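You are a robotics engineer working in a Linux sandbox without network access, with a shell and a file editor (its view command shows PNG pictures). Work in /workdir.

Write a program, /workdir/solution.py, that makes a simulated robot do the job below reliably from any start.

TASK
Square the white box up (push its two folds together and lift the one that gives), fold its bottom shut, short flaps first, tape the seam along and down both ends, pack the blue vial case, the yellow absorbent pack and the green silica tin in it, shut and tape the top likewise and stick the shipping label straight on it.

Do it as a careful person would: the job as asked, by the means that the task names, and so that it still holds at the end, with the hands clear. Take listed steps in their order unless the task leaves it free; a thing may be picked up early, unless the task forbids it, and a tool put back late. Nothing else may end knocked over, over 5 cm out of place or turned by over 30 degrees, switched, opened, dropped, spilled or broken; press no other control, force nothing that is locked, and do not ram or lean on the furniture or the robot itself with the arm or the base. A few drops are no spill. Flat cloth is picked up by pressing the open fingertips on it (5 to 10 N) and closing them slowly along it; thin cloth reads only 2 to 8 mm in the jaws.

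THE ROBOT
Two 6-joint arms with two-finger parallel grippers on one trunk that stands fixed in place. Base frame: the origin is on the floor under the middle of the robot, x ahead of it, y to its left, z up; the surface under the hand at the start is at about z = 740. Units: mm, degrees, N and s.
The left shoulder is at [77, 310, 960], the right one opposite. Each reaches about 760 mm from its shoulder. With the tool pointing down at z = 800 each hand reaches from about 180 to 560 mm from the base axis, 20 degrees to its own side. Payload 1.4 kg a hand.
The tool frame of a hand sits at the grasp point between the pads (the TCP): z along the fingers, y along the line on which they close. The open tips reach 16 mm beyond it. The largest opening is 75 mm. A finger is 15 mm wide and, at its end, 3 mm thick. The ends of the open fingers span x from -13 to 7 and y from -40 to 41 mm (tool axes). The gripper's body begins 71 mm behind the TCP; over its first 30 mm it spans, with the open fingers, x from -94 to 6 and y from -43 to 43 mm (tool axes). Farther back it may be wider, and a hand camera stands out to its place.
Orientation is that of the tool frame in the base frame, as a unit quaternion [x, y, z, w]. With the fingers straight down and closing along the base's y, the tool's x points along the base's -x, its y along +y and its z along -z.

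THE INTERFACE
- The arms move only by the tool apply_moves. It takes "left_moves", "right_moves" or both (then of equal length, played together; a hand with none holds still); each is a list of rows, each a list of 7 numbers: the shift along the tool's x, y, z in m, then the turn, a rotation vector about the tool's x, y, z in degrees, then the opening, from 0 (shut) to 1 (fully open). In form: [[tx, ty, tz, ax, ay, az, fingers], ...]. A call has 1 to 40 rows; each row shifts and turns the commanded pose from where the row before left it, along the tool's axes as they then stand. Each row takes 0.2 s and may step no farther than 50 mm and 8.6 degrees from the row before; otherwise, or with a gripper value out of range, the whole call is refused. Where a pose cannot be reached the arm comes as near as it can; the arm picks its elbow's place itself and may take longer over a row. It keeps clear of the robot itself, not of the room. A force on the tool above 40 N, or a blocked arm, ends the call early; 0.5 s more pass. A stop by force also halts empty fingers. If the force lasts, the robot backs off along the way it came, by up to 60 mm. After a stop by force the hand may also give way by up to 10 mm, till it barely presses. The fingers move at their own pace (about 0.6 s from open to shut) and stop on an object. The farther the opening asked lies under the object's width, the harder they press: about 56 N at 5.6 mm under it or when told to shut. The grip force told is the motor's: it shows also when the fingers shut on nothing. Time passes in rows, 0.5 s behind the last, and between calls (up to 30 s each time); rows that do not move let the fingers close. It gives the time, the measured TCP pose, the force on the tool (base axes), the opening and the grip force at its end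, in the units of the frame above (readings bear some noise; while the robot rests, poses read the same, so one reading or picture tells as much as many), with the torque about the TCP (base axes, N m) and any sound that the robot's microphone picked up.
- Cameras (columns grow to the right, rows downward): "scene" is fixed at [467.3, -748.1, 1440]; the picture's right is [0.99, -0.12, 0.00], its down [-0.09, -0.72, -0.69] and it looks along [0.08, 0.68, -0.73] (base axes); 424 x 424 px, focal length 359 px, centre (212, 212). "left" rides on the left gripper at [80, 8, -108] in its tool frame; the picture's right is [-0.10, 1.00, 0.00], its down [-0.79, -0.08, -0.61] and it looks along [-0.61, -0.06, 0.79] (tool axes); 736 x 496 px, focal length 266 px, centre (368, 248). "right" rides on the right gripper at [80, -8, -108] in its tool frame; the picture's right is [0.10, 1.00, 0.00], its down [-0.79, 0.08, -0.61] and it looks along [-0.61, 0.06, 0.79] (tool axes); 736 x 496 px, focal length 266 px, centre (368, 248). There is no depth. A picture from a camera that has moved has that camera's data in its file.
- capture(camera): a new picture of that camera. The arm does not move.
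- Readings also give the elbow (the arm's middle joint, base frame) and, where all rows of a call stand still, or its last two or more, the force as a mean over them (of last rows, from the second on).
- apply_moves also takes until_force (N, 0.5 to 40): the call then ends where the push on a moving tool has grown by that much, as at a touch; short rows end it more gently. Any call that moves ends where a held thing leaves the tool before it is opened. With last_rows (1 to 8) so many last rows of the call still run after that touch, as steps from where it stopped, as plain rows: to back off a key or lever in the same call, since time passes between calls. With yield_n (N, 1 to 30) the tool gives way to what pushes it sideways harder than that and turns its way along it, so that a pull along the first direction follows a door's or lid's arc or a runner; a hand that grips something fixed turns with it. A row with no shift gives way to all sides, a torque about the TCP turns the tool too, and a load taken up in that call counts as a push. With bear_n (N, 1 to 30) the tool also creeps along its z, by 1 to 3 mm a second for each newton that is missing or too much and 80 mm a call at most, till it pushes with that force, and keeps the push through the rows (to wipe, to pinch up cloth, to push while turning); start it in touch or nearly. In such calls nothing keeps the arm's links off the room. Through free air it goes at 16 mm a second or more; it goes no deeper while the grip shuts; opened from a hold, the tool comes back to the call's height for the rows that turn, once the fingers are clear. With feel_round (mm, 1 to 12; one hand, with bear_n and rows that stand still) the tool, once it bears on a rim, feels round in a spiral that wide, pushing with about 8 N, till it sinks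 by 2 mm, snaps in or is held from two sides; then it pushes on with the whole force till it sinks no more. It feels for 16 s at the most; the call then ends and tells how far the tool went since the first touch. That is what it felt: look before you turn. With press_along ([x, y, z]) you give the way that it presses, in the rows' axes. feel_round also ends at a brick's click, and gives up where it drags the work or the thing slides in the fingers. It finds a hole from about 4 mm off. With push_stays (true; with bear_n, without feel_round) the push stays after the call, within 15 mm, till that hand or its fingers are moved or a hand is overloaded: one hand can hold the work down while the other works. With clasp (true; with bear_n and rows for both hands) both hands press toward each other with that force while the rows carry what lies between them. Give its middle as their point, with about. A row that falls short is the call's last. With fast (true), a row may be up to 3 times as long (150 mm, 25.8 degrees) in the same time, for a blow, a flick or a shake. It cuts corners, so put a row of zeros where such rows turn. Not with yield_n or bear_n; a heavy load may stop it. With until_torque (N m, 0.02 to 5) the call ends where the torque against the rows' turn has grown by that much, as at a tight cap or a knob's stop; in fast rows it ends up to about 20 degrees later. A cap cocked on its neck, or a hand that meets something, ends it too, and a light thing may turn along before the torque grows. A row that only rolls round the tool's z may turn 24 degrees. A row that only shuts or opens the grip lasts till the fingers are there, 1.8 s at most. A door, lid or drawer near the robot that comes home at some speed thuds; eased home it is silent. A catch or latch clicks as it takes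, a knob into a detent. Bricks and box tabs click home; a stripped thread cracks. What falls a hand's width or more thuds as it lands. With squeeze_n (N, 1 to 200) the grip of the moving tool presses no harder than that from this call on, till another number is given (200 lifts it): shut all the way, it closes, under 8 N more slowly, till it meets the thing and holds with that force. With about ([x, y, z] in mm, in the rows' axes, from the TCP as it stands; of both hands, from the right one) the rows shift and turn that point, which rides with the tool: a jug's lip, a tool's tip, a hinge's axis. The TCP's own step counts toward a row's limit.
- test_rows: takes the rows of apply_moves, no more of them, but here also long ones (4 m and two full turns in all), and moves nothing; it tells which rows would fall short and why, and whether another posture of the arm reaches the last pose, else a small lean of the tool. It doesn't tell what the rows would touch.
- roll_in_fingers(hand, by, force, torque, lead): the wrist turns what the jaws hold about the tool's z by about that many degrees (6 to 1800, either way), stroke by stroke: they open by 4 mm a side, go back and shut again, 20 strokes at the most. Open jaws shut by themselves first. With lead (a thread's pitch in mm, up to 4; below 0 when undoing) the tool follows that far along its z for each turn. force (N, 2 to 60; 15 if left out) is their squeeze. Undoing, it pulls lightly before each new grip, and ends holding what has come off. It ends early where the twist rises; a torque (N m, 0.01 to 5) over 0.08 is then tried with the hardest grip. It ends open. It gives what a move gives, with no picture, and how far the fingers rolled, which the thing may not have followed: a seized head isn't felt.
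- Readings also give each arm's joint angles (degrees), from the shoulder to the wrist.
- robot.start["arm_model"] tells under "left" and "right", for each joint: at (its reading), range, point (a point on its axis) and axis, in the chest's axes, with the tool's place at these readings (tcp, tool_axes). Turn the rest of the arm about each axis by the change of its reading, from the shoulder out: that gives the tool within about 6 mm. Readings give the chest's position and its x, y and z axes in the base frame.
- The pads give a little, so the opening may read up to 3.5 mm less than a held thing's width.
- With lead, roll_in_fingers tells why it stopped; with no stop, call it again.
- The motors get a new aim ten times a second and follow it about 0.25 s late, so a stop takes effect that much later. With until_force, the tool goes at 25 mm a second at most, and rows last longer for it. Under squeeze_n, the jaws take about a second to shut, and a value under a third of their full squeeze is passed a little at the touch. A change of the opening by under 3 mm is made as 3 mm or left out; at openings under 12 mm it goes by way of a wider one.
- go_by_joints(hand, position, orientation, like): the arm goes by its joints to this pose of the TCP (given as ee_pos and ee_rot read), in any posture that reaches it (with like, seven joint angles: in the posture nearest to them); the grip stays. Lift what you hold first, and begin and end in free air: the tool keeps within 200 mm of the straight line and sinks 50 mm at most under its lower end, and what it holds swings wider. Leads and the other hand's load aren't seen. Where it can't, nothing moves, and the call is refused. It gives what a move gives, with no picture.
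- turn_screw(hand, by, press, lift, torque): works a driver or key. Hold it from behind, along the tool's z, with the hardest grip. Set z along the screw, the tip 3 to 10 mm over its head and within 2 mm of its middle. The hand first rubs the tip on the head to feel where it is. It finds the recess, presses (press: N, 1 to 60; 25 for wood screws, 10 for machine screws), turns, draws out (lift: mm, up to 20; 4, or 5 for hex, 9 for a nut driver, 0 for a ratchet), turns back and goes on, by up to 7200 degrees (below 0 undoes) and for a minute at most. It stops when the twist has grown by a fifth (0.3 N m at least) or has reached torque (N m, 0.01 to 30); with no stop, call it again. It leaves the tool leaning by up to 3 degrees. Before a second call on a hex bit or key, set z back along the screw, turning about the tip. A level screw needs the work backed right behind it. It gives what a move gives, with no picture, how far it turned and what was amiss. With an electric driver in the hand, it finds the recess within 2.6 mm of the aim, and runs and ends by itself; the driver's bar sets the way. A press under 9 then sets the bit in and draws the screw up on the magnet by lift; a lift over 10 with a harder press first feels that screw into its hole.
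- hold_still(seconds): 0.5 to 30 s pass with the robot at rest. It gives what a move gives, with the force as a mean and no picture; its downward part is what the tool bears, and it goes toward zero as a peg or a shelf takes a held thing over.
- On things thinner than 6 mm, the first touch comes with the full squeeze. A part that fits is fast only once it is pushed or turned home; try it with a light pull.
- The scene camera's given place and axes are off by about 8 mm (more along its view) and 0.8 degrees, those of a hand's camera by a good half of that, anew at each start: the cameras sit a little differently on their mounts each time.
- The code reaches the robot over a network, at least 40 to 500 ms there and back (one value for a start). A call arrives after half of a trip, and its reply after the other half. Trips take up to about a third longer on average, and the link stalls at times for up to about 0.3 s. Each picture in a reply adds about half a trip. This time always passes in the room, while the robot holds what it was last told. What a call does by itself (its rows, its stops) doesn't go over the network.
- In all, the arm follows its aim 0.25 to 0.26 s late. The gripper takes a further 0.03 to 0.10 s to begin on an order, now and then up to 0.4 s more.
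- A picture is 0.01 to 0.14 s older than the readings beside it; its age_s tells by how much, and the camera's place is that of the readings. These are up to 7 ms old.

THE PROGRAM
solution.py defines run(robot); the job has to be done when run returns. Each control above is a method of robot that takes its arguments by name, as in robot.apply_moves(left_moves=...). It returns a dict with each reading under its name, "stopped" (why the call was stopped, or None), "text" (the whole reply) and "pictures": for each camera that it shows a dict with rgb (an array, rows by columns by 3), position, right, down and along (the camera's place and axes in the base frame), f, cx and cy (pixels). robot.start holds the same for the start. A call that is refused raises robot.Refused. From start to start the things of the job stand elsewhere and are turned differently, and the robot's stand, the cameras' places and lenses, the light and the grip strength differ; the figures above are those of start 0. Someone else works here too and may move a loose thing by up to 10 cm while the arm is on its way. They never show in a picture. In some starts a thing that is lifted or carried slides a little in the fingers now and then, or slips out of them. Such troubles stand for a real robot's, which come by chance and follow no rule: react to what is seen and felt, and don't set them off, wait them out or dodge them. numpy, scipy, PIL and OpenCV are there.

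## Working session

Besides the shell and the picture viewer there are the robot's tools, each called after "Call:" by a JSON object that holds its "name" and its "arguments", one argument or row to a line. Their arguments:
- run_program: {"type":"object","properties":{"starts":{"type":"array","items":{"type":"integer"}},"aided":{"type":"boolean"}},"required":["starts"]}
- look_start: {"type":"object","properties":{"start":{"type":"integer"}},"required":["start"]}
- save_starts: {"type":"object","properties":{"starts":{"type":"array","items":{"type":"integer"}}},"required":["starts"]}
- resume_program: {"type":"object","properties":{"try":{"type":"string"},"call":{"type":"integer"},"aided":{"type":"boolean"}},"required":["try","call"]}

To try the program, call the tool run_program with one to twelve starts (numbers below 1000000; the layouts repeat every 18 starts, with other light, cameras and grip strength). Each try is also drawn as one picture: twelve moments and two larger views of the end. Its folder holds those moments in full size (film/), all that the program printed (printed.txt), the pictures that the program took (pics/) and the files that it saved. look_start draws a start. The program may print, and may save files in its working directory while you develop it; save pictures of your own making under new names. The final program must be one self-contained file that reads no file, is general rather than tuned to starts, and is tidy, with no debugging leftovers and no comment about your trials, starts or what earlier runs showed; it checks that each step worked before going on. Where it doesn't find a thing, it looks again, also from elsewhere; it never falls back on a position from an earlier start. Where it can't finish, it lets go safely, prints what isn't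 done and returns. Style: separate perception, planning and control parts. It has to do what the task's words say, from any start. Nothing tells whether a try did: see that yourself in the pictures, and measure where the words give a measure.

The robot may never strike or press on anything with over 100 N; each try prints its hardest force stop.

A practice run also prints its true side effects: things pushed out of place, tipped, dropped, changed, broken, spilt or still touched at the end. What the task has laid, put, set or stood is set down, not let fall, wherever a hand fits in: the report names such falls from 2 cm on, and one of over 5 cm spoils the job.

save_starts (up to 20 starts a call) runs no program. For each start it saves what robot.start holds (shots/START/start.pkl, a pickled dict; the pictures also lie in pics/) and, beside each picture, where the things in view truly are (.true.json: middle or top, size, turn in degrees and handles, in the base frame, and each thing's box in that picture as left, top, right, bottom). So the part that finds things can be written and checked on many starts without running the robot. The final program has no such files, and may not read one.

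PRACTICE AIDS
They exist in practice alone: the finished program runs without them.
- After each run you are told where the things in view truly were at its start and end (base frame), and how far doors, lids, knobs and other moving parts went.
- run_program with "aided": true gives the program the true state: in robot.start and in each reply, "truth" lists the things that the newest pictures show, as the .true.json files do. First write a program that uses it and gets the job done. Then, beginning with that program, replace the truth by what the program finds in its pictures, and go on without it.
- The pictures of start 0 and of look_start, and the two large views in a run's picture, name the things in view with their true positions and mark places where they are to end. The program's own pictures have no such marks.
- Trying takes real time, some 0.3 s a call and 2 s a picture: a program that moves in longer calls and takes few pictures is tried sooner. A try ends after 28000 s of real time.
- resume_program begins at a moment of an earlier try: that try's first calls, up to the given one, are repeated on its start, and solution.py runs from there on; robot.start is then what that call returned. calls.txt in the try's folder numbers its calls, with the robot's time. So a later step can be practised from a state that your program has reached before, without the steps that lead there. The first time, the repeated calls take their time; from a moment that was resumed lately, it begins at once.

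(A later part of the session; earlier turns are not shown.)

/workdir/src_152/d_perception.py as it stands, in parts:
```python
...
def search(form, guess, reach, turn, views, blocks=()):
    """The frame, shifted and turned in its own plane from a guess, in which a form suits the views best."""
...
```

View /workdir/runs/152_start136/film.png

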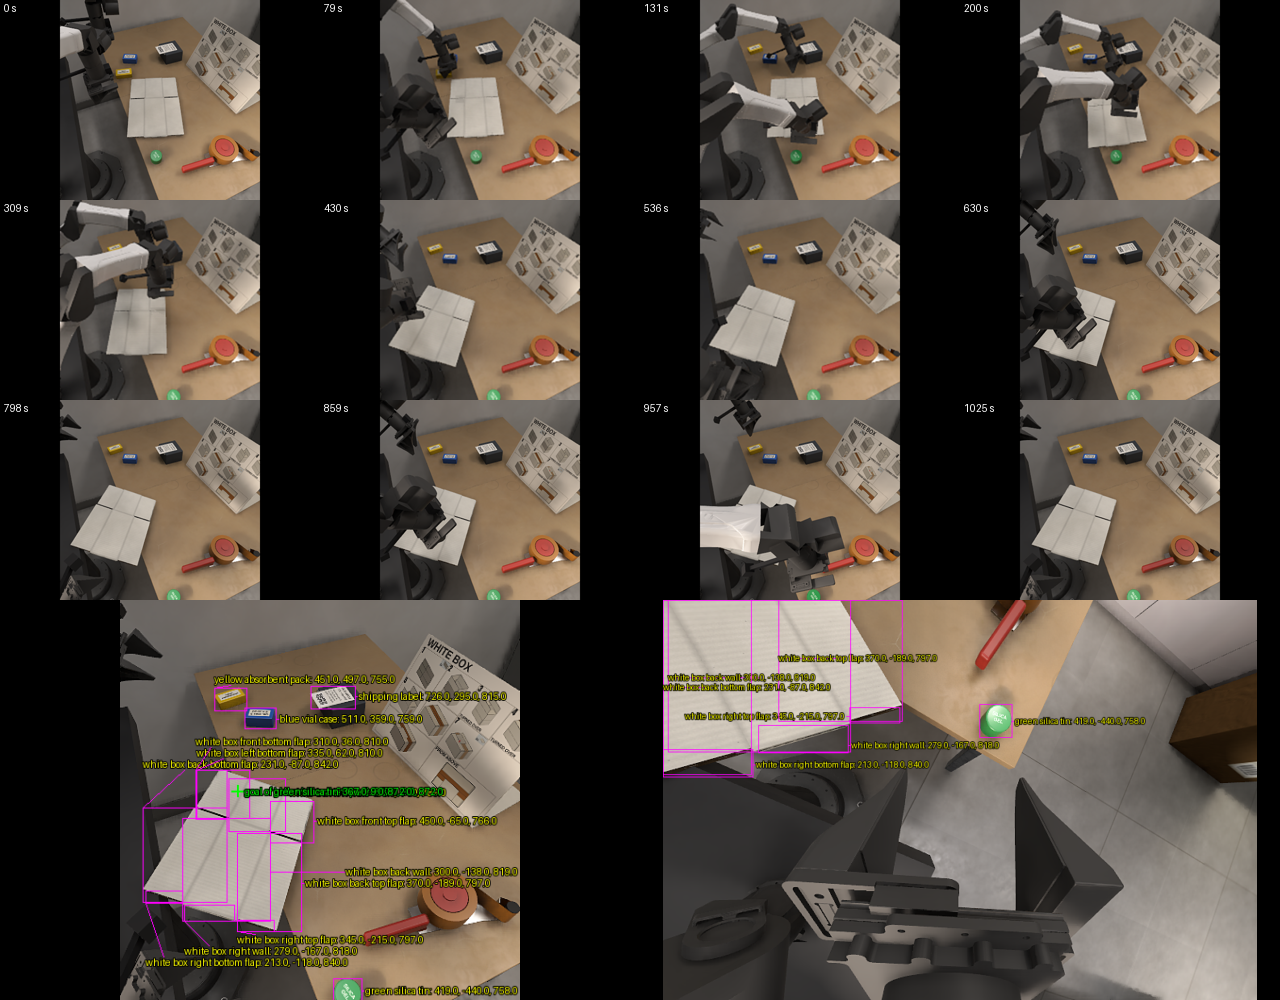

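```bash
cd /workdir; grep -n "" runs/152_start136/moves.txt | sed -n 30,78p | cut -c1-260; sed -n 80,115p runs/152_start136/calls.txt | cut -c1-160
```

```text
30:79 prepare 16r | l at [577 186 778] off [-0.7 0.4 0.3] 0d ask [0 0 0] push [-1 0 0] F [-4 0 0] w 0.0 | r at [471 -161 797] off [-1.1 -1.9 1.8] 0d ask [0 0 0] push [1 3 -5] F [-3 0 1] w 75.0
31:85 prepare 1r | l at [580 186 778] off [1.2 -0.7 1.5] 1d ask [0 0 0] push [-1 0 -1] F [-8 0 0] w 0.0 | r at [474 -162 797] off [0.8 -1.3 0.4] 1d ask [0 0 0] push [0 1 -1] F [-3 0 1] w 75.0
32:86 lift_fold 12r | l at [579 183 743] off [-0.4 0.2 1.3] 0d ask [0 0 -6] push [0 -1 -7] F [3 1 10] w 0.0 | r at [454 -189 741] off [-0. -1.2 0.7] 0d ask [0 0 -4] push [0 1 -6] F [0 -1 8] w 74.8
33:87 lift_fold 13r | l at [579 183 743] off [-3.3 -5.3 1.5] 2d ask [-3 -9 -6] push [-2 -8 -6] F [-4 6 7] w 0.0 | r at [461 -168 752] off [2.5 2.2 1.4] 0d ask [3 9 0] push [3 10 -1] F [-6 -8 0] w 75.0
34:88 lift_fold 8r | l at [579 183 743] off [-0.4 -1. 1.6] 1d ask [0 0 -6] push [0 0 -7] F [2 1 9] w 0.0 | r at [457 -179 752] off [0. -0.1 -1.7] 1d ask [0 0 0] push [0 -1 3] F [2 2 -1] w 75.0
35:89 lift_fold 10r | l at [579 183 743] off [-2.7 -5.4 2.1] 1d ask [-3 -9 -6] push [-3 -8 -6] F [7 8 9] w 0.0 | r at [461 -168 751] off [1.3 2.4 -0.2] 0d ask [3 9 0] push [3 9 2] F [-1 -7 -1] w 75.0
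36:90 lift_fold 8r | l at [579 183 743] off [-0.8 -0.7 1. ] 1d ask [0 0 -6] push [0 0 -7] F [-6 1 8] w 0.0 | r at [457 -179 751] off [-1.2 -0.8 -1.4] 1d ask [0 0 0] push [0 0 2] F [4 0 -1] w 75.0
37:91 lift_fold 10r | l at [579 183 743] off [-6.7 -10. 2.7] 3d ask [-3 -9 -6] push [-3 -6 -5] F [7 5 8] w 0.0 | r at [461 -168 752] off [14.8 26.4 10.3] 7d ask [3 9 0] push [-1 -1 3] F [0 0 0] w 75.0
38:92 lift_fold 5r | l at [579 183 743] off [-4.5 -3.8 1.4] 2d ask [0 0 -6] push [1 1 -7] F [-4 0 6] w 0.0 | r at [454 -189 780] off [1.1 2.4 -2. ] 0d ask [0 0 0] push [-1 -2 5] F [3 0 -1] w 75.0
39:93 lift_fold 18r | l at [579 183 743] off [-6. -9.3 2.8] 3d ask [-3 -9 -6] push [-3 -6 -5] F [6 6 7] w 0.0 | r at [461 -168 749] off [-0.3 -2.5 -1.3] 1d ask [3 9 0] push [3 11 1] F [-3 -9 -1] w 75.0
40:94 lift_fold 8r | l at [579 183 743] off [-3.9 -2.7 1.6] 2d ask [0 0 -6] push [1 1 -7] F [-6 -1 7] w 0.0 | r at [457 -179 749] off [-1. -0.1 -2.3] 1d ask [0 0 0] push [0 -1 4] F [4 1 -2] w 75.0
41:95 lift_fold 10r | l at [579 183 743] off [-6.7 -9.6 2.4] 3d ask [-3 -9 -6] push [-2 -6 -5] F [-3 6 7] w 0.0 | r at [461 -168 753] off [15.5 27.1 11.9] 7d ask [3 9 0] push [0 0 1] F [4 0 -1] w 75.0
42:96 lift_fold 5r | l at [579 183 743] off [-4.7 -4.2 1.2] 2d ask [0 0 -6] push [1 2 -6] F [4 0 8] w 0.0 | r at [454 -189 780] off [1.9 2.7 -1.6] 1d ask [0 0 0] push [-1 -3 5] F [5 1 -1] w 75.0
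43:97 lift_fold 18r | l at [579 183 743] off [-6.7 -10. 2.7] 3d ask [-3 -9 -6] push [-2 -6 -5] F [7 6 8] w 0.0 | r at [461 -168 750] off [-0.5 -2.1 -1.6] 1d ask [3 9 0] push [4 10 1] F [-6 -9 0] w 75.0
44:98 lift_fold 8r | l at [579 183 743] off [-4.6 -3.4 1.6] 2d ask [0 0 -6] push [1 1 -7] F [-4 -1 7] w 0.0 | r at [457 -179 750] off [-0.4 0.8 -2. ] 1d ask [0 0 0] push [0 -1 4] F [4 1 -2] w 75.0
45:99 lift_fold 10r | l at [579 183 743] off [-8.8 -11.6 2.8] 4d ask [-3 -9 -6] push [-2 -5 -5] F [-4 3 3] w 0.0 | r at [461 -168 752] off [15.9 28.1 9.9] 8d ask [3 9 0] push [-1 -3 6] F [3 0 -1] w 75.0
46:100 lift_fold 5r | l at [579 183 743] off [-6.5 -5.6 1.2] 3d ask [0 0 -6] push [1 3 -6] F [-4 0 7] w 0.0 | r at [454 -189 780] off [1.2 3.3 -2.3] 1d ask [0 0 0] push [-1 -3 6] F [3 0 -2] w 75.0
47:101 lift_fold 18r | l at [579 183 743] off [-8.6 -11. 2.4] 3d ask [-3 -9 -6] push [-2 -5 -5] F [6 7 8] w 0.0 | r at [461 -168 749] off [-0.9 -2.8 -2.5] 1d ask [3 9 0] push [3 10 3] F [-9 -8 0] w 75.0
48:102 lift_fold 8r | l at [579 183 743] off [-5.3 -3.7 1.8] 2d ask [0 0 -6] push [1 1 -7] F [-4 -1 7] w 0.0 | r at [457 -179 749] off [0.1 1.6 -2.1] 0d ask [0 0 0] push [-1 -2 5] F [3 0 -1] w 75.0
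49:103 lift_fold 10r | l at [579 183 743] off [-10.1 -12.1 2. ] 4d ask [-3 -9 -6] push [-1 -5 -4] F [-2 4 4] w 0.0 | r at [461 -168 752] off [15.7 27.4 10.2] 7d ask [3 9 0] push [-1 -2 4] F [0 0 -1] w 75.0
50:104 lift_fold 5r | l at [579 183 743] off [-7.9 -5.7 1.2] 3d ask [0 0 -6] push [2 2 -7] F [-5 -1 6] w 0.0 | r at [454 -189 780] off [1.4 3.8 -1.7] 1d ask [0 0 0] push [-1 -3 6] F [3 0 -1] w 75.0
51:105 lift_fold 18r | l at [579 183 743] off [-10.4 -12. 2.1] 4d ask [-3 -9 -6] push [-1 -5 -5] F [-5 3 4] w 0.0 | r at [461 -168 749] off [15.9 26.2 11.4] 7d ask [3 9 0] push [0 0 2] F [-2 -1 1] w 75.0
52:106 lift_fold 5r | l at [579 183 743] off [-8.3 -6.3 1. ] 3d ask [0 0 -6] push [2 2 -6] F [-7 0 6] w 0.0 | r at [454 -189 780] off [2.2 3.5 -2.6] 1d ask [0 0 0] push [-2 -4 7] F [3 0 -1] w 75.0
53:107 lift_fold 18r | l at [579 183 743] off [-8.7 -9.2 2.3] 4d ask [-3 -9 -6] push [-1 -6 -6] F [8 5 5] w 0.0 | r at [461 -168 746] off [-1.6 -1.3 2.5] 1d ask [3 9 0] push [4 12 -6] F [-6 -11 10] w 75.0
54:108 lift_fold 31r | l at [579 183 743] off [-18.3 -17.5 1.9] 6d ask [-2 -6 -6] push [1 2 -3] F [-7 -1 3] w 0.0 | r at [475 -126 850] off [7.1 15.5 -0.6] 4d ask [2 6 -6] push [-1 -3 3] F [0 -1 -1] w 75.0
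55:109 square_up 35r | l at [585 202 783] off [2.2 -1.4 1.1] 1d ask [0 0 0] push [1 0 -1] F [-7 -2 0] w 0.0 | r at [509 -26 894] off [-4.6 -6.6 -9.7] 2d ask [0 0 -8] push [0 0 -1] F [-4 -2 0] w 75.0
56:110 square_up 10r | l at [546 70 926] off [4. -0.7 2. ] 1d ask [0 0 0] push [0 0 -1] F [4 -1 1] w 0.0
57:111 square_up 10r | l at [542 73 897] off [-2.2 22.3 -17.6] 6d ask [1 4 -12] push [1 0 -2] F [-6 2 -1] w 0.0
58:114 withdraw 2r | l at [544 92 883] off [0.2 -1. 0.5] 0d ask [0 0 0] push [0 0 0] F [1 -1 1] w 14.1
59:115 withdraw 10r | l at [525 120 956] off [1.3 -0.5 -3.1] 0d ask [0 0 0] push [-1 1 4] F [1 -1 0] w 14.1
60:116 withdraw 2r | r at [525 -5 900] off [0. 0. 0.] 0d ask [0 0 0] push [0 0 0] F [0 0 1] w 75.0
61:117 withdraw 11r | r at [503 -28 973] off [1.7 0.5 -3. ] 0d ask [0 0 0] push [-1 -1 3] F [1 0 -1] w 75.0
62:118 let_go 14r | l at [319 222 984] off [-2.1 -1.5 0.3] 1d ask [0 0 0] push [2 0 -2] F [2 -1 3] w 75.0 | r at [319 -222 984] off [-0.8 1.2 0. ] 0d ask [0 0 0] push [0 0 0] F [2 0 2] w 75.0
63:122 prepare 13r | r at [422 -257 823] off [-1.2 1. 2.5] 0d ask [0 0 0] push [0 0 -5] F [-3 0 0] w 75.0 | l at [319 222 984] off [-2.4 -1. 0.1] 1d ask [0 0 0] push [2 -1 -2] F [1 0 0] w 75.0
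64:128 prepare 14r | r at [410 -345 823] off [-1.6 -0.4 -0.1] 0d ask [0 0 0] push [0 0 0] F [4 -1 -2] w 75.0 | l at [319 222 984] off [-1.7 -0.2 -0.5] 0d ask [0 0 0] push [1 0 0] F [0 0 0] w 75.0
65:134 prepare 1r | r at [411 -347 823] off [-0.8 -0.4 -0. ] 0d ask [0 0 0] push [0 0 0] F [-2 0 0] w 75.0 | l at [319 222 984] off [-1.7 -0.2 -0.5] 0d ask [0 0 0] push [1 0 0] F [-1 0 1] w 75.0
66:135 pick_up 3r | r at [418 -347 793] off [-0.9 -1.2 0.5] 0d ask [0 0 0] push [0 0 -1] F [-3 1 0] w 75.0
67:138 pick_up 6r | r at [427 -347 749] off [-1.4 -1.1 0.2] 0d ask [0 0 0] push [0 0 -1] F [1 1 2] w 75.0
68:139 pick_up 2r | r at [427 -347 749] off [-0.9 -0.2 0.2] 0d ask [0 0 0] push [0 0 -1] F [0 0 2] w 47.0
69:140 pick_up 2r | r at [427 -347 769] off [-0.6 0.4 -2.1] 0d ask [0 0 0] push [0 0 5] F [0 -1 -2] w 47.0
70:141 move_thing 8r | r at [433 -430 769] off [-0.1 -0.1 0.5] 1d ask [0 0 0] push [0 0 0] F [-3 2 1] w 47.0
71:144 put_down 4r | r at [433 -430 749] off [-0.8 0. 0. ] 1d ask [0 0 0] push [0 0 0] F [-4 1 4] w 47.0
72:145 put_down 2r | r at [433 -430 749] off [-0.1 -0.2 1. ] 0d ask [0 0 0] push [0 0 -2] F [0 0 0] w 75.0
73:146 put_down 7r | r at [418 -430 823] off [-1.2 -1.3 -1.5] 1d ask [0 0 0] push [0 0 2] F [0 0 -2] w 75.0
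74:150 prepare 16r | l at [547 157 777] off [1.1 0.1 -0.2] 1d ask [0 0 0] push [-1 0 1] F [-7 1 0] w 0.0 | r at [470 -197 803] off [-0.6 -1.6 -1.2] 0d ask [0 0 0] push [0 0 1] F [0 0 0] w 75.0
75:156 prepare 1r | l at [548 157 777] off [1.2 0.7 0.7] 1d ask [0 0 0] push [-1 -1 -1] F [-6 0 0] w 0.0 | r at [469 -196 806] off [0.4 -0.8 -1.1] 1d ask [0 0 0] push [0 0 2] F [1 0 -1] w 75.0
76:158 square_up 61r | l at [548 153 743] off [-0.9 -3.2 2.2] 1d ask [-2 -6 -6] push [-1 -5 -7] F [-3 6 7] w 0.0 | r at [467 -162 850] off [-14.7 -23.3 -7.7] 7d ask [2 6 -6] push [3 12 -2] F [-5 -12 2] w 75.0
77:159 square_up 35r | l at [553 173 783] off [19. 32.4 -13.2] 10d ask [0 0 0] push [-4 -10 4] F [-6 10 -4] w 0.0 | r at [493 -60 894] off [-31.9 -58.3 -9.7] 15d ask [0 0 -8] push [3 14 -6] F [-8 -13 3] w 75.0
78:160 square_up 11r | l at [523 40 926] off [1.9 0.7 0.9] 1d ask [0 0 0] push [0 -1 -1] F [-8 3 -2] w 0.0
80 130.3 s go_by_joints
81 131.1 s go_by_joints
82 131.2 s capture
83 131.4 s capture
84 131.6 s capture
85 132.9 s apply_moves
86 135.9 s apply_moves
87 139.2 s apply_moves
88 141.4 s apply_moves
89 144.2 s apply_moves
90 146.4 s apply_moves
91 149.0 s apply_moves
92 150.6 s apply_moves
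93 154.9 s apply_moves
94 157.1 s apply_moves
95 159.8 s apply_moves
96 161.4 s apply_moves
97 165.6 s apply_moves
98 167.9 s apply_moves
99 170.6 s apply_moves
100 172.2 s apply_moves
101 176.5 s apply_moves
102 178.7 s apply_moves
103 181.4 s apply_moves
104 183.0 s apply_moves
105 187.2 s apply_moves
106 188.9 s apply_moves
107 193.1 s apply_moves
108 199.9 s apply_moves
109 207.6 s apply_moves
110 210.3 s apply_moves
111 212.9 s apply_moves
112 213.7 s go_by_joints
113 214.6 s go_by_joints
114 215.9 s apply_moves
115 218.5 s apply_moves
```

```bash
cd /workdir; cat src/f_control.py
```

```text
# ======================================================================================
# Control
# ======================================================================================

# What a hand carries: the thing as it lay, and the tool's frame in that of the thing.
Load = namedtuple("Load", "thing grasp")


class Arms:
    """Moves both arms by true poses of their tools, allowing for their soft, offset joints."""

    def __init__(self, robot):
        self.robot, self.reply = robot, robot.start
        self.offsets = {hand: np.zeros(6) for hand in HANDS}
        self.load, self.heard = dict.fromkeys(HANDS), ""
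        self.aim = {hand: Aim(self.tool(hand), 1.0) for hand in HANDS}
        self.told = {hand: tool_at(hand, self.readings(hand)) for hand in HANDS}

    # --- readings ---

    def readings(self, hand):
        j, side = self.reply[hand + "_joint angles"], -SIDE[hand]
        return vec(side * j[0], j[1], j[3], j[4], side * (j[5] - 90), side * j[6])

    def joints(self, hand):
        return self.readings(hand) + self.offsets[hand]

    def tool(self, hand):
        return tool_at(hand, self.joints(hand))

    def width(self, hand):
        return self.reply[hand + "_grip_width"]

    def miss(self, hand):
        """Where the working point of a hand is, seen from its aim."""
        aim = self.aim[hand]
        return self.tool(hand) @ aim.at - aim.tool @ aim.at

    def lag(self, hand):
        return np.linalg.norm(self.miss(hand))

    def borne(self):
        """The upward force on both hands together, as the motors tell it."""
        return sum(self.reply[hand + "_force"][2] for hand in HANDS)

    def pushing(self, hand, at=FINGERTIP):
        """The force that the hand exerts, judged by how far its joints give."""
        give = np.radians(joints_at(hand, self.told[hand]) - self.readings(hand))
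        trust = 1 / vec(1.2, 1.2, 1.2, 0.1, 0.1, 0.08)
        levers = jacobian(hand, self.joints(hand), self.tool(hand) @ at).T
        return np.linalg.lstsq(levers * trust[:, None], JOINT_STIFFNESS * give * trust, rcond=None)[0]

    def shape(self, hand, q=None, grip=None):
        q = self.joints(hand) if q is None else q
        shape = arm_shape(hand, q, self.width(hand) / FULL_OPENING if grip is None else grip)
        if self.load[hand]:
            thing, grasp = self.load[hand]
            shape = balls(shape, carried(tool_at(hand, q) @ grasp.inverse, bulk(thing.form)))
        return shape

    def shape_and_shadow(self, hand, q, grip):
        """The arm's shape, with a ball on the floor under the middle of what it carries."""
        shape = self.shape(hand, q, grip)
        if self.load[hand]:
            shape = balls(shape, ((tool_at(hand, q) @ self.load[hand].grasp.inverse).p * vec(1, 1, 0), 15))
        return shape

    def recalibrate(self, offsets):
        self.offsets = offsets
        for hand in HANDS:
            q = joints_at(hand, self.told[hand]) + offsets[hand]
            self.aim[hand] = Aim(tool_at(hand, q), self.aim[hand].grip)

    def anchor(self, *hands):
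        """Makes the robot's own idea of the commanded pose the same as the one kept here, as the two drift apart."""
        for hand in hands:
            told = self.told[hand]
            with suppress(Trouble):
                self._call(self.robot.go_by_joints, hand=hand, position=told.p.tolist(),
                           orientation=Rotation.from_matrix(told.R).as_quat().tolist(),
                           like=list(self.reply[hand + "_joint angles"]))

    def relax(self, *hands):
        """Makes the hands aim for where they are, or for just short of it if that is at the end of their reach."""
        for hand in hands:
            told = eased(eased(self.joints(hand)) - self.offsets[hand])
            self.aim[hand] = Aim(tool_at(hand, told + self.offsets[hand]), self.aim[hand].grip)
            self.told[hand] = tool_at(hand, told)
        self.anchor(*hands)

    # --- moves ---

    def move(self, step=30.0, turn=6.0, squeeze=None, **ways):
        """Leads each named hand straight through its aims, in step with the other one."""
        ways = {hand: [as_aim(aim) for aim in (way if isinstance(way, list) else [way])]
                for hand, way in ways.items()}
        tracks = {hand: [self.aim[hand]] for hand in ways}
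        for k in range(max(map(len, ways.values()))):
            legs = {hand: (tracks[hand][-1], way[min(k, len(way) - 1)]) for hand, way in ways.items()}
            count = max(rows_needed(a, b, step, turn) for a, b in legs.values())
            for hand, (a, b) in legs.items():
                tracks[hand] += [between(a, b, (i + 1) / count) for i in range(count)]
        self._play({hand: track[1:] for hand, track in tracks.items()}, {"squeeze_n": squeeze} if squeeze else {})

    def follow(self, poses, step=6.0, turn=3.0, squeeze=None):
        """Goes through the poses of a script."""
        ways = {hand: [self.aim[hand]] for hand in HANDS if any(hand in pose.aims for pose in poses)}
        for pose, (hand, way) in product(poses, ways.items()):
            way.append(pose.aims.get(hand, way[-1]))
        self.move(step, turn, squeeze, **{hand: way[1:] for hand, way in ways.items()})

    def grip(self, squeeze=200, **grips):
        self.move(squeeze=squeeze, **{hand: [self.aim[hand]._replace(grip=grip)] * 2
                                      for hand, grip in grips.items()})

    def withdraw(self, hand):
        """Lets go of whatever is in the fingers, and draws the hand back as far as its joints allow."""
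        self.grip(**{hand: min(self.width(hand) + 14, FULL_OPENING) / FULL_OPENING})
        tool = self.aim[hand].tool
        for away in (tool.backed(80), tool.backed(40).raised(40), tool.raised(50), tool.backed(30)):
            if joint_margin(joints_at(hand, away)) > 3:
                self.move(8, **{hand: away})
                return

    def travel(self, blocks, **goals):
        """Takes each named hand to its aim through free air."""
        goals = {hand: as_aim(goal) for hand, goal in goals.items()}
        goals = {hand: between(self.aim[hand], goal, 1.0) for hand, goal in goals.items()}
        routes = self._routes(blocks, goals)
        for stage in [routes] if self._fit_together(routes, goals) else [[r] for r in routes]:
            self.move(45, 7.5, **{hand: self._aims_along(hand, way, goals[hand].grip, blocks) for hand, way in stage})

    def _aims_along(self, hand, way, grip, blocks):
        """The fingers keep their opening until there is room for the new one."""
        passed = [joints_at(hand, self.aim[hand].tool), *way][:len(way) - 1]
        cramped = list(takewhile(lambda q: gaps(self.shape(hand, q, grip), blocks).min() < TRAVEL_GAP / 2, passed))
        return [Aim(tool_at(hand, q), None if k < len(cramped) else grip) for k, q in enumerate(way)]

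    def _routes(self, blocks, goals):
        """The ways of the hands, in an order in which they can be gone one after the other."""
        failure = None
        for order in (list(goals), list(goals)[::-1])[:len(goals)]:
            at, routes = {hand: joints_at(hand, self.aim[hand].tool) for hand in HANDS}, []
            try:
                for hand in order:
                    goal, other = joints_at(hand, goals[hand].tool), OTHER[hand]
                    if joint_margin(goal) < 0:
                        raise Trouble(f"the {hand} hand cannot reach its goal")
                    shape_at = partial(self.shape_and_shadow, hand, grip=goals[hand].grip)
                    route = Route(hand, self.offsets[hand], shape_at, blocks,
                                  guarded(other, at[other], self.shape(other, at[other])), at[hand], goal)
                    if route.ends[1][1] < -3:
                        raise Trouble(f"the {hand} hand has no room at its goal")
                    way = route.find()
                    routes.append((hand, np.vstack([joint_line(a, b, 6) for a, b in zip(way, way[1:])])))
                    at[hand] = goal
                return routes
            except Trouble as trouble:
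                failure = trouble
        raise failure

    def _fit_together(self, routes, goals):
        if len(routes) < 2:
            return True
        apart = []
        for k in range(max(len(way) for _, way in routes)):
            at = {hand: way[min(k, len(way) - 1)] for hand, way in routes}
            shapes = [guarded(hand, q, self.shape(hand, q, goals[hand].grip)) for hand, q in at.items()]
            apart.append(gap_between(*shapes))
        return min(apart) >= min(2 * TRAVEL_GAP, apart[0], apart[-1])

    def _command(self, hand, aim):
        """The pose to tell the robot for an aim."""
        burden = 0.0
        if self.load[hand]:
            thing, grasp = self.load[hand]
            burden = jacobian(hand, joints_at(hand, aim.tool), (aim.tool @ grasp.inverse).p)[2] * thing.holding.weight
        q = told_joints(hand, aim, self.offsets[hand], burden)
        if joint_margin(q) < 0:
            raise Trouble(f"the {hand} hand cannot reach {aim.tool.p.round()}")
        return tool_at(hand, q)

    def _play(self, tracks, options):
        commands = {hand: [self.told[hand]] + [self._command(hand, aim) for aim in track]
                    for hand, track in tracks.items()}
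        count, self.heard = len(next(iter(tracks.values()))), ""
        for first in range(0, count, 40):
            part = range(first, min(first + 40, count))
            rows = {hand + "_moves": [row(*commands[hand][k:k + 2], tracks[hand][k].grip) for k in part]
                    for hand in tracks}
            self._call(self.robot.apply_moves, **rows, **options)
            for hand in tracks:
                self.aim[hand], self.told[hand] = tracks[hand][part[-1]], commands[hand][part[-1] + 1]
            self.heard += str(self.reply.get("heard") or "")
            stopped = self.reply["stopped"]
            if stopped or "out of reach" in self.reply["text"]:
                self.relax(*tracks)
                raise Trouble(f"a move was stopped: {stopped}" if stopped else "an arm fell short of its aim")

    def _call(self, control, **arguments):
        try:
            self.reply = control(**arguments)
        except self.robot.Refused as refusal:
            raise Trouble(f"the robot refused a move: {refusal}") from refusal


def as_aim(goal):
    return goal if isinstance(goal, Aim) else Aim(goal)


def rows_needed(a, b, step, turn):
    distance, angle = a.tool.apart(b.tool)
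    return int(max(1, np.ceil(max(distance / step, angle / turn, np.linalg.norm(b.push - a.push) / 3))))


def between(a, b, share):
    return Aim(a.tool.toward(b.tool, share), a.grip if b.grip is None else b.grip,
               a.push + (b.push - a.push) * share, a.at + (b.at - a.at) * share)


def row(before, after, grip):
    change = before.inverse @ after
    return [*(change.p / 1000).tolist(), *turn_of(change.R).tolist(), float(grip)]
```

```bash
cd /workdir; cat > dev/liftstat.py <<'E'
import re,glob,sys,os
import numpy as np
rows=[]
for f in sorted(glob.glob('runs/*_start*/moves.txt'), key=lambda f:(int(f.split('/')[1].split('_')[0]),f)):
    run=f.split('/')[1]
    if int(run.split('_')[0])<int(sys.argv[1]): continue
    out=[];table=None
    for l in open(f):
        if ' lift_fold ' not in l: continue
        parts=l.split('|')
        if len(parts)<3: continue
        def P(p):
            v=[np.array(list(map(float,x.split()))) for x in re.findall(r'\[([^\]]*)\]',p)]
            return v
        L,R=P(parts[1]),P(parts[2])
        if ' r at' in parts[1]: L,R=R,L
        n=int(re.search(r'(\d+)r',parts[0]).group(1))
        z=R[0][2]+R[1][2]
        if R[2][2]==-4: table=z; out.append('|'); continue
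        if table is None: continue
        f_=np.hypot(*R[3][:2])
        if R[0][2]>800 and np.any(R[2]):
            out.append(f"L(f{f_:.0f} r{np.hypot(*R[1][:2])*np.sign(R[1][1]):.0f},{R[1][2]:.0f} l{np.hypot(*L[1][:2])*np.sign(L[1][1]):.0f})")
        elif np.linalg.norm(R[2])>8:
            out.append(f"{z-table:.1f}" if f_>5 else 'slip')
    if out: print(run,' '.join(out))
E
python dev/liftstat.py 120
```

```text
122_start44 | 10.5 L(f6 r-4,-6 l-3)
122_start45 | 11.9 9.9 L(f5 r-3,-5 l-4)
122_start46 | 11.5 10.8 L(f6 r-13,-11 l-4)
122_start47 | 11.6 9.4 L(f6 r-4,-7 l-4)
122_start48 | 11.4 12.0 10.6 L(f5 r6,-5 l-3)
122_start49 | 11.3 11.8 9.4 L(f5 r-1,-4 l-4)
122_start50 | 11.6 9.4 L(f6 r-6,-7 l-3)
122_start51 | slip slip 3.3 slip 5.9 slip 4.3 slip 5.3 slip 2.1 slip 4.7 L(f8 r-10,-5 l-13)
126_start50 | 10.8 9.0 L(f8 r-6,-7 l-4)
126_start52 | 10.8 L(f5 r-3,-5 l-3)
126_start53 | 10.0 L(f6 r-1,-7 l-4)
126_start54 | 9.5 L(f7 r-3,-7 l-2)
126_start55 | 10.5 L(f6 r-6,-7 l-5)
126_start56 | 9.9 L(f4 r0,-7 l-3)
126_start57 | 9.5 L(f6 r-7,-9 l-4)
126_start58 | 11.6 9.7 L(f6 r-4,-6 l-5)
127_start57 | 11.1 9.1 L(f6 r-7,-8 l-3)
127_start59 | 9.1 L(f6 r-4,-8 l-3)
127_start60 | 11.9 10.6 L(f5 r-5,-7 l-2)
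127_start61 | 11.9 10.4 L(f5 r-5,-7 l-4)
127_start62 | 11.6 11.0 L(f6 r-5,-6 l-4)
127_start63 | 11.9 10.4 L(f6 r-4,-4 l-5)
127_start64 | 11.7 11.1 9.8 L(f6 r-10,-8 l-5)
127_start65 | 5.7 10.4 L(f6 r-7,-10 l-2)
127_start66 | 11.6 12.0 9.5 L(f5 r-1,-4 l-7)
127_start67 | 11.8 10.8 9.7 L(f6 r-10,-10 l-3)
130_start68 | 10.3 L(f6 r-4,-6 l-4)
130_start69 | 9.0 L(f12 r-21,-10 l-4) 10.1 11.7 L(f7 r-8,-10 l-3)
130_start70 | 11.5 11.1 L(f5 r-3,-5 l-2)
130_start71 | 12.3 8.9 11.9 9.3 L(f5 r1,-4 l-3)
130_start72 | 8.9 L(f7 r-3,-7 l-2)
130_start73 | 10.1 L(f6 r-5,-7 l-6)
130_start74 | 10.0 L(f6 r-3,-6 l-4)
130_start75 | 9.4 L(f6 r-7,-8 l-4)
130_start76 | 10.6 L(f6 r-5,-5 l-6)
130_start77 | 10.7 L(f6 r-4,-8 l-3)
132_start78 | 9.0 L(f6 r-5,-7 l-3)
132_start79 | 12.3 11.1 11.5 10.9 L(f5 r-8,-7 l-3)
132_start80 | slip 8.3 L(f7 r-7,-6 l-7)
132_start81 | 12.1 10.1 L(f5 r-3,-5 l-3)
132_start82 | slip 8.0 L(f7 r-15,-10 l-10)
132_start83 | 12.5 10.7 L(f6 r-7,-5 l-2)
132_start84 | 12.4 11.1 L(f4 r-0,-5 l-4)
132_start85 | 10.9 10.4 L(f7 r-9,-9 l-3)
134_start89 | 11.8 9.0 L(f7 r-3,-5 l-2)
142_start104 | 10.2 L(f6 r-3,-5 l-2)
142_start105 | 10.7 L(f6 r-5,-6 l-2)
142_start110 | 10.9 10.9 10.1 L(f11 r-18,-7 l-2) 9.7 9.2 12.6 11.4 L(f6 r-4,-6 l-2)
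142_start122 | 10.5 L(f6 r-2,-5 l-4)
142_start123 | 8.9 L(f6 r-6,-8 l-2)
142_start140 | 10.5 L(f6 r-3,-6 l-3)
145_start123 | 11.1 9.0 L(f12 r-20,-8 l-2) 9.4 9.9 L(f13 r-21,-10 l-2) 9.9 12.1 L(f7 r-6,-9 l-1)
147_start123 | 10.8 L(f6 r-6,-6 l-2)
147_start68 | 8.2 11.8 9.9 L(f6 r-4,-6 l-2)
147_start71 | 11.3 9.9 L(f12 r-20,-7 l-2) 9.4 10.6 L(f6 r-3,-7 l-2)
147_start77 | 10.1 L(f5 r-2,-6 l-2)
147_start83 | 11.7 10.5 L(f5 r-1,-5 l-2)
147_start84 | 10.1 L(f5 r-3,-8 l-3)
148_start77 | 11.4 9.5 L(f6 r-5,-7 l-2)
148_start84 | 10.5 L(f5 r4,-6 l-1)
149_start106 | 11.6 10.3 L(f6 r-3,-5 l-3)
149_start115 | 10.6 L(f6 r-5,-6 l-4)
149_start116 | 9.9 L(f5 r-3,-7 l-3)
149_start117 | slip 8.1 L(f8 r-9,-5 l-10)
149_start118 | 13.7 9.7 L(f6 r-2,-2 l-4)
149_start119 | 12.0 10.0 L(f5 r-5,-6 l-3)
149_start120 | slip 9.6 L(f7 r-5,-5 l-12)
149_start121 | 9.7 L(f7 r-8,-10 l-2)
149_start126 | 9.7 L(f6 r-3,-7 l-2)
149_start141 | 10.7 L(f6 r-5,-7 l-2)
152_start127 | slip 8.0 slip 7.2 8.5 L(f7 r-5,-4 l-8)
152_start128 | 9.2 L(f6 r-3,-7 l-3)
152_start129 | 12.3 8.9 9.6 L(f5 r-6,-6 l-2)
152_start130 | 12.5 10.8 L(f5 r-7,-6 l-4)
152_start131 | 11.5 11.0 L(f4 r-5,-8 l-1)
152_start132 | 11.4 9.6 L(f5 r-2,-7 l-1)
152_start133 | slip 9.4 L(f8 r-7,-3 l-12)
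152_start134 | 10.0 L(f5 r-3,-7 l-2)
152_start135 | slip 9.3 L(f5 r0,-4 l-2)
152_start136 | 11.7 9.1 slip 6.0 slip 6.7 slip 4.8 slip slip 6.8 L(f3 r17,-1 l-25)
```

```bash
cd /workdir; python dev/liftstat.py 0 | awk -F_ '$1<120' | cut -c1-200 | tail -70
```

```text
068_start4 | 9.4 L(f5 r-4,-6 l-4)
090_start1 | 10.5 L(f6 r-5,-6 l-5)
090_start3 | 9.9 L(f6 r-7,-10 l-3)
091_start0 | 9.6 L(f7 r-3,-9 l-3)
091_start2 | 10.8 8.4 13.8 7.6 10.5 L(f5 r-3,-6 l-3)
091_start3 | 9.4 L(f12 r-24,-14 l-2) 11.9 10.7 L(f7 r-8,-10 l-2)
091_start5 | 10.6 L(f6 r-8,-8 l-1)
091_start6 | slip 9.5 L(f8 r-7,-4 l-8)
091_start7 | 11.5 11.1 L(f5 r-6,-6 l-3)
091_start9 | slip 7.7 10.6 9.4 L(f7 r-7,-3 l-8)
096_start10 | slip 4.9 slip 8.3 slip 4.1 slip 4.1 slip | 12.9 10.1 L(f6 r-5,-4 l-3)
096_start11 | 8.4 11.5 9.8 L(f5 r-6,-9 l-4)
096_start12 | 11.9 11.3 10.9 L(f5 r2,-3 l-7)
096_start13 | 13.0 10.8 9.7 L(f5 r-1,-4 l-2)
096_start14 | 10.1 L(f6 r-5,-7 l-4)
096_start15 | 12.2 10.6 L(f4 r-5,-6 l-2)
096_start16 | 10.8 L(f7 r-3,-2 l-4)
096_start8 | 12.3 11.3 10.6 L(f6 r-3,-5 l-3)
097_start12 | 11.5 9.1 8.3 11.7 10.1 L(f12 r-20,-9 l-3) 10.7 11.1 L(f6 r-3,-8 l-3)
097_start16 | 10.0 L(f6 r-3,-5 l-4)
097_start17 | 10.4 L(f6 r1,-6 l-1)
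097_start5 | 10.2 L(f6 r-8,-8 l-3)
097_start7 | 11.6 11.0 L(f6 r-4,-6 l-3)
097_start8 | 12.0 10.9 9.5 L(f6 r-3,-4 l-4)
100_start0 | 10.6 L(f6 r-4,-8 l-4)
100_start1 | 9.5 L(f6 r-5,-7 l-5)
100_start2 | 12.1 10.3 L(f4 r5,-5 l-2)
100_start3 | 9.4 L(f6 r-6,-9 l-4)
100_start4 | 10.4 L(f6 r-3,-6 l-5)
100_start6 | 12.6 11.0 L(f6 r0,-6 l-5)
101_start25 | 11.5 11.3 L(f5 r-8,-8 l-5)
101_start27 | 12.6 10.6 L(f5 r-3,-4 l-3)
101_start28 | 11.2 9.8 L(f6 r-13,-10 l-6)
101_start29 | 10.1 L(f6 r-6,-8 l-5)
101_start31 | slip 8.3 L(f5 r-3,-5 l-6)
101_start32 | 10.4 L(f7 r-8,-7 l-3)
101_start33 | 12.9 10.8 8.6 L(f4 r-6,-6 l-2)
101_start34 | 11.8 9.5 L(f6 r-3,-5 l-4)
104_start23 | 9.1 L(f6 r-8,-9 l-3)
104_start26 | 10.9 11.7 10.4 L(f6 r-3,-5 l-4)
104_start28 | 11.2 10.5 L(f6 r-12,-9 l-5)
104_start30 | 9.7 L(f6 r-3,-8 l-3)
104_start35 | 10.5 L(f5 r-6,-6 l-4)
104_start36 | 11.0 10.1 L(f7 r2,-6 l-3)
104_start37 | 10.9 10.6 L(f6 r-6,-8 l-3)
104_start38 | 13.1 10.4 L(f11 r-18,-6 l-3) 10.5 8.6 12.9 12.7 13.4 9.7 11.8 L(f5 r4,-5 l-3)
114_start23 | 9.4 L(f6 r-8,-8 l-3)
114_start26 | 11.1 11.9 10.9 8.3 10.8 L(f5 r-3,-5 l-4)
114_start37 | slip 8.3 L(f5 r3,-4 l-6)
114_start39 | 10.7 L(f6 r-7,-8 l-3)
114_start40 | 10.0 L(f5 r3,-5 l-5)
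114_start41 | 11.2 11.5 10.7 L(f5 r-4,-6 l-1)
114_start42 | 12.3 11.5 7.6 11.5 11.5 9.1 10.6 L(f6 r-4,-6 l-6)
114_start43 | 13.3 9.8 L(f6 r-4,-5 l-5)
```

```bash
cd /workdir; cat src/c_models.py
```

```text
class Model(namedtuple("Model", "edges tangents skin colours blocks")):
    """What a thing looks like: points on its edges and on its coloured skin, and its bulk."""

    def at(self, frame):
        return Model(frame @ self.edges, self.tangents @ frame.R.T, frame @ self.skin, self.colours,
                     [Block(frame @ b.frame, b.half) for b in self.blocks])


def joined(*models):
    arrays = [np.concatenate(group) for group in list(zip(*models))[:4]]
    return Model(*arrays, [b for model in models for b in model.blocks])


def spread(half, spacing):
    count = max(1, round(2 * half / spacing))
    return ((np.arange(count) + 0.5) / count * 2 - 1) * half


def cuboid(size, colour, centre=ZERO, spacing=12.0):
    """A cuboid, or a plate if one side of it is nought."""
    half = np.asarray(size, float) / 2
    edges, tangents, skin = [], [], []
    for k in range(3):
        i, j = (k + 1) % 3, (k + 2) % 3
        if half[k]:
            for a, b in set(product((-half[i], half[i]), (-half[j], half[j]))):
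                along = spread(half[k], spacing)[:, None] * EYE[k]
                edges += list(along + a * EYE[i] + b * EYE[j])
                tangents += [EYE[k]] * len(along)
        if half[i] and half[j]:
            grid = product({-half[k], half[k]}, spread(half[i], spacing * 1.5), spread(half[j], spacing * 1.5))
            skin += [c * EYE[k] + a * EYE[i] + b * EYE[j] for c, a, b in grid]
    model = Model(np.array(edges), np.array(tangents), np.array(skin), np.full(len(skin), colour),
                  [block(ZERO, size)])
    return model.at(Frame(centre))


def drum(radius, height, colour, centre=ZERO, hollow=0.0):
    """An upright cylinder, or a disc if it has no height."""
    angles = np.linspace(0, 360, int(radius * 0.8), endpoint=False)
    ring = np.column_stack([cos(angles), sin(angles), 0 * angles])
    top, rims = UP * height / 2, {-height / 2, height / 2}
    skin = np.vstack([ring * (radius - 5) + top, ring * (hollow + 5) + top, ring * radius])
    side = radius * 2 * cos(45)
    model = Model(np.vstack([ring * radius + UP * z for z in rims]), np.vstack([np.cross(UP, ring)] * len(rims)),
                  skin, np.full(len(skin), colour),
                  [block(ZERO, (side, side, height), rot_z(a)) for a in (0, 30, 60)])
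    return model.at(Frame(centre))


def outline(corners, spacing=10.0):
    """Edges alone, from pairs of corners."""
    runs = [line(a, b, spacing) for a, b in corners]
    tangents = [np.tile(unit(run[-1] - run[0]), (len(run), 1)) for run in runs]
    return Model(np.vstack(runs), np.vstack(tangents), np.zeros((0, 3)), np.array([], str), [])


def padded(model, by):
    return model._replace(blocks=[Block(b.frame, b.half + by) for b in model.blocks])


def skin_of(model):
    return model._replace(edges=model.edges[:0], tangents=model.tangents[:0])


def edges_of(model):
    return model._replace(skin=model.skin[:0], colours=model.colours[:0])


def fingers_model():
    """The outline of the open fingers as their own camera sees it, in the tool's axes."""
    edges = vec(((3.3, 3.6, 16), (7.7, 6.2, -16)), ((7.7, 6.7, -18), (7.7, 17.6, -43)),
                ((-11.3, 1.2, 16), (-31.3, 0.5, -17)), ((3.7, 1.4, 18), (-8.3, 1.2, 18)))
    edges = edges + vec(0, FULL_OPENING / 2, 0)
    return outline([*edges, *(edges * vec(1, -1, 1))], 3)


# --- things that lie on the table; their frames are on it -----------------------------

CASE, PACK, TIN = "blue vial case", "yellow absorbent pack", "green silica tin"
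GUN, FEEDER, LEAFLET, FLAT, BOX = "tape gun", "label feeder", "leaflet", "flat box", "box"
ITEM_SIZE = {CASE: vec(85, 50, 38), PACK: vec(90, 52, 30), TIN: vec(48, 48, 36)}
LABEL, BARE_FEEDER = "shipping label", "empty feeder"
LOOSE = (*ITEM_SIZE, GUN, FEEDER)
LABEL_SIZE, LABEL_PLACE, LABEL_PINCH = vec(114, 76, 0), vec(-25.7, 0, 75.5), 17.0
LABEL_BED = vec(*product(range(-40, 21, 6), range(-28, 29, 7), [LABEL_PLACE[2]]))
ROLLER, ROLLER_RADIUS, HANDLE = vec(104.5, -59.5, 29), 12.0, vec(-125, -27.5, 29)
HUB, HUB_RADIUS = vec(0, 0, 54), 37.5

# How each thing is held: its width in the fingers, how far they open for it, the squeeze, and its weight.
Holding = namedtuple("Holding", "width opening squeeze weight")
HOLDING = {CASE: Holding(50, 1.0, 15, 1), PACK: Holding(51, 1.0, 10, 0.5), TIN: Holding(48, 1.0, 15, 0.5),
           GUN: Holding(21, 0.7, 200, 4), LABEL: Holding(0, 0.45, 200, 0)}


def flat_box_model():
    """Its x lies along the folds, and the fold that gives is at y = -185."""
    corners = []
    for side in (-1, 1):
        corners += [((126.8 * side, -178, 13), (126.8 * side, 28, 13)),
                    ((123 * side, 43, 12.7), (123 * side, 178, 7.8)),
                    ((58 * side, -183.5, 13), (120 * side, -183.5, 13)),
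                    ((56 * side, 182.7, 7.8), (118 * side, 182.7, 7.8))]
    return joined(outline(corners), skin_of(cuboid((246, 366, 0), "white", (0, 0, 7), 14)))


def gun_model():
    """The gun lies on its side, with its x from the handle toward the roller."""
    return joined(cuboid((129, 22, 28), "red", HANDLE, 9), drum(ROLLER_RADIUS, 48, "dark", ROLLER),
                  drum(54, 48, "orange", (0, 0, 30), hollow=38), drum(HUB_RADIUS, 0, "red", HUB))


# The tape on its way from the roll to the roller.
LOOSE_TAPE = cuboid((106, 0, 48), "orange", spacing=5).at(Frame((52, -63, 29), rot_z(-9.5)))
FEEDER_BODY = cuboid((107, 118, 73), "dark", (4.7, 0, 36.5))
MODELS = {
    CASE: cuboid(ITEM_SIZE[CASE], "blue", (0, 0, 19), 7),
    PACK: cuboid(ITEM_SIZE[PACK], "yellow", (0, 0, 15), 7),
    TIN: drum(24, 36, "green", (0, 0, 18)),
    GUN: gun_model(),
    FEEDER: joined(FEEDER_BODY, cuboid(LABEL_SIZE, "white", LABEL_PLACE, 6)),
    BARE_FEEDER: FEEDER_BODY,
    LABEL: cuboid(LABEL_SIZE + 25 * UP, "white", -12 * UP),     # with the room into which it droops
    LEAFLET: cuboid((297, 420, 0), "grey", spacing=20).at(placing((-148.5, 0, 0), ZERO, rot_y(-63))),
    FLAT: flat_box_model(),
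}


@dataclass(frozen=True)
class Thing:
    name: str
    place: Frame
    is_round, on_side = False, False

    @property
    def ways_up(self):
        return [self]

    @property
    def form(self):
        return MODELS[self.name]

    @property
    def holding(self):
        return HOLDING[self.name]

    @cached_property
    def model(self):
        return self.form.at(self.place)

    def at(self, place):
        return replace(self, place=place)


@dataclass(frozen=True)
class Item(Thing):
    """One of the things to be packed. After a fall it may lie on its side."""
    may_have_fallen: bool = False
    on_side: bool = False

    @property
    def size(self):
        return ITEM_SIZE[self.name][[0, 2, 1] if self.on_side else [0, 1, 2]]

    @property
    def form(self):
        if not self.on_side:
            return MODELS[self.name]
        length, width, height = self.size / 2
        form = MODELS[self.name].at(placing(UP * width, UP * height, rot_x(90)))
        flanks = outline([((x, -width, height), (x, width, height)) for x in (-length, length)], 5)
        return joined(form, flanks) if self.name == TIN else form

    @property
    def ways_up(self):
        return [self, replace(self, on_side=not self.on_side)] if self.may_have_fallen else [self]

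    @property
    def holding(self):
        return HOLDING[self.name]._replace(width=self.size[1])

    @property
    def is_round(self):
        return self.name == TIN and not self.on_side


def thing_at(name, place, lost=False):
    return Item(name, place, may_have_fallen=lost) if name in ITEM_SIZE else Thing(name, place)


# --- the box, once it is open ---------------------------------------------------------

HALF_LENGTH, HALF_WIDTH, FLAP, HALF_CARD = 112.0, 77.0, 75.0, 2.0
SHORT_HINGE, LONG_HINGE, LID = 47.0, 51.0, 53.0
# The flaps of one end, and the walls that they hang on, are numbered left, right, near, far.
SHORT_FLAPS, LONG_FLAPS = (0, 1), (2, 3)
HINGE_HEIGHT = (SHORT_HINGE, SHORT_HINGE, LONG_HINGE, LONG_HINGE)
HALF_HINGE = (HALF_WIDTH, HALF_WIDTH, HALF_LENGTH, HALF_LENGTH)
# Points that the tape must cover, on both sides of the seam and down the end at which it is cut.
SEAM = vec(*product(range(-100, 101, 20), (-8, 8), [LID + 1]))
TAIL = vec(*product([HALF_LENGTH + 3], (-8, 0, 8), (LID - 28, LID - 34, LID - 40)))
# Points inside the open box, and points on the tape that the label hides.
INSIDE = vec(*product(range(-100, 101, 5), range(-70, 71, 5), [0]))
UNDER_LABEL = vec(*product(range(-45, 46, 5), (4, 12), [LID + 1]))
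UPRIGHT, SHUT = (0.0, 0.0, 0.0, 0.0), (90.0, 90.0, 90.0, 90.0)


def card(width, height, centre=ZERO):
    """An upright plate whose colour counts only on its outside, toward y."""
    plate = cuboid((width, 0, height), "grey", centre)
    return plate._replace(skin=plate.skin + vec(0, 3.1, 0))


WALL_PLATES = [card(2 * half, 2 * height) for half, height in zip(HALF_HINGE, HINGE_HEIGHT)]
FLAP_PLATES = [card(2 * half - 8, FLAP, UP * FLAP / 2) for half in HALF_HINGE]


def walls(lean):
    """The frames in the middle of the walls, each with its y outward."""
    across = vec(sin(lean), cos(lean), 0) * HALF_WIDTH
    return (Frame((HALF_LENGTH, 0, 0), rot_z(-90 - lean)), Frame((-HALF_LENGTH, 0, 0), rot_z(90 - lean)),
            Frame(across), Frame(-across, rot_z(180)))


@lru_cache(maxsize=256)
def carton_form(lean, flaps, bottom_shut):
    parts = []
    for k, wall in enumerate(walls(lean)):
        parts += [WALL_PLATES[k].at(wall), FLAP_PLATES[k].at(wall @ Frame(UP * HINGE_HEIGHT[k], rot_x(flaps[k]))),
                  FLAP_PLATES[k].at(wall @ Frame(-UP * HINGE_HEIGHT[k], rot_x(180 - 90 * bottom_shut)))]
    return joined(*parts)


@dataclass(frozen=True)
class Carton(Thing):
    """The box. Its x runs along its length to the left and its z to the end that is worked on.

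    place: the frame on the table under its middle, with x along the box
    tip: 0 with that end up, 90 with it toward the robot, 180 with it down
    lean: how far the walls are out of square
    flaps: how far that end's left, right, near and far flaps are folded in
    in_doubt: the flaps that have been worked on since they were last seen
    """
    tip: float = 0.0
    lean: float = 0.0
    flaps: tuple = UPRIGHT
    bottom_shut: bool = False
    in_doubt: tuple = ()

    @property
    def depth(self):
        """How far the end that points down lies from the middle."""
        return LID if self.bottom_shut and self.tip < 90 else LONG_HINGE + FLAP

    @cached_property
    def attitude(self):
        half_width = HALF_CARD + HALF_WIDTH * cos(self.lean)
        return Frame(UP * (half_width * abs(sin(self.tip)) + self.depth * abs(cos(self.tip))), rot_x(-self.tip))

    @property
    def frame(self):
        return self.place @ self.attitude

    @property
    def top(self):
        """The frame in the middle of the shut flaps of a standing box."""
        return self.frame @ Frame(UP * LID)

    def hinge(self, flap, angle):
        """The frame on the hinge of a flap that is folded in by an angle, with z along the flap and y outward."""
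        return self.frame @ walls(self.lean)[flap] @ Frame(UP * HINGE_HEIGHT[flap], rot_x(angle))

    def folded(self, angle, *flaps):
        return replace(self, flaps=tuple(float(angle) if k in flaps else old for k, old in enumerate(self.flaps)))

    def expected(self, angle, *flaps):
        return replace(self.folded(angle, *flaps), in_doubt=flaps)

    def surrounds(self, thing):
        return bool(np.all(np.abs(self.place.inverse @ thing.place.p)[:2] < (HALF_LENGTH, HALF_WIDTH)))

    @property
    def upsets(self):
        """The states in which a mishap may leave the box."""
        states = ((0, 0), (90, 0), *(((180, 0),) if self.bottom_shut else ((90, 40), (90, 75))))
        return [replace(self, tip=tip, lean=lean) for tip, lean in states if self.flaps == UPRIGHT]

    def without(self, *flaps):
        """The model with no bulk where these flaps are."""
        gone = [3 * flap + 1 for flap in flaps]
        return self.model._replace(blocks=[b for k, b in enumerate(self.model.blocks) if k not in gone])

    @property
    def form(self):
        return carton_form(self.lean, self.flaps, self.bottom_shut).at(self.attitude)

    @property
    def solid(self):
        """The model with the room between the walls filled."""
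        inside = 2 * vec(HALF_LENGTH - HALF_WIDTH * abs(sin(self.lean)), HALF_WIDTH * cos(self.lean), SHORT_HINGE)
        return self.model._replace(blocks=[*self.model.blocks, Block(self.frame, inside / 2)])
```

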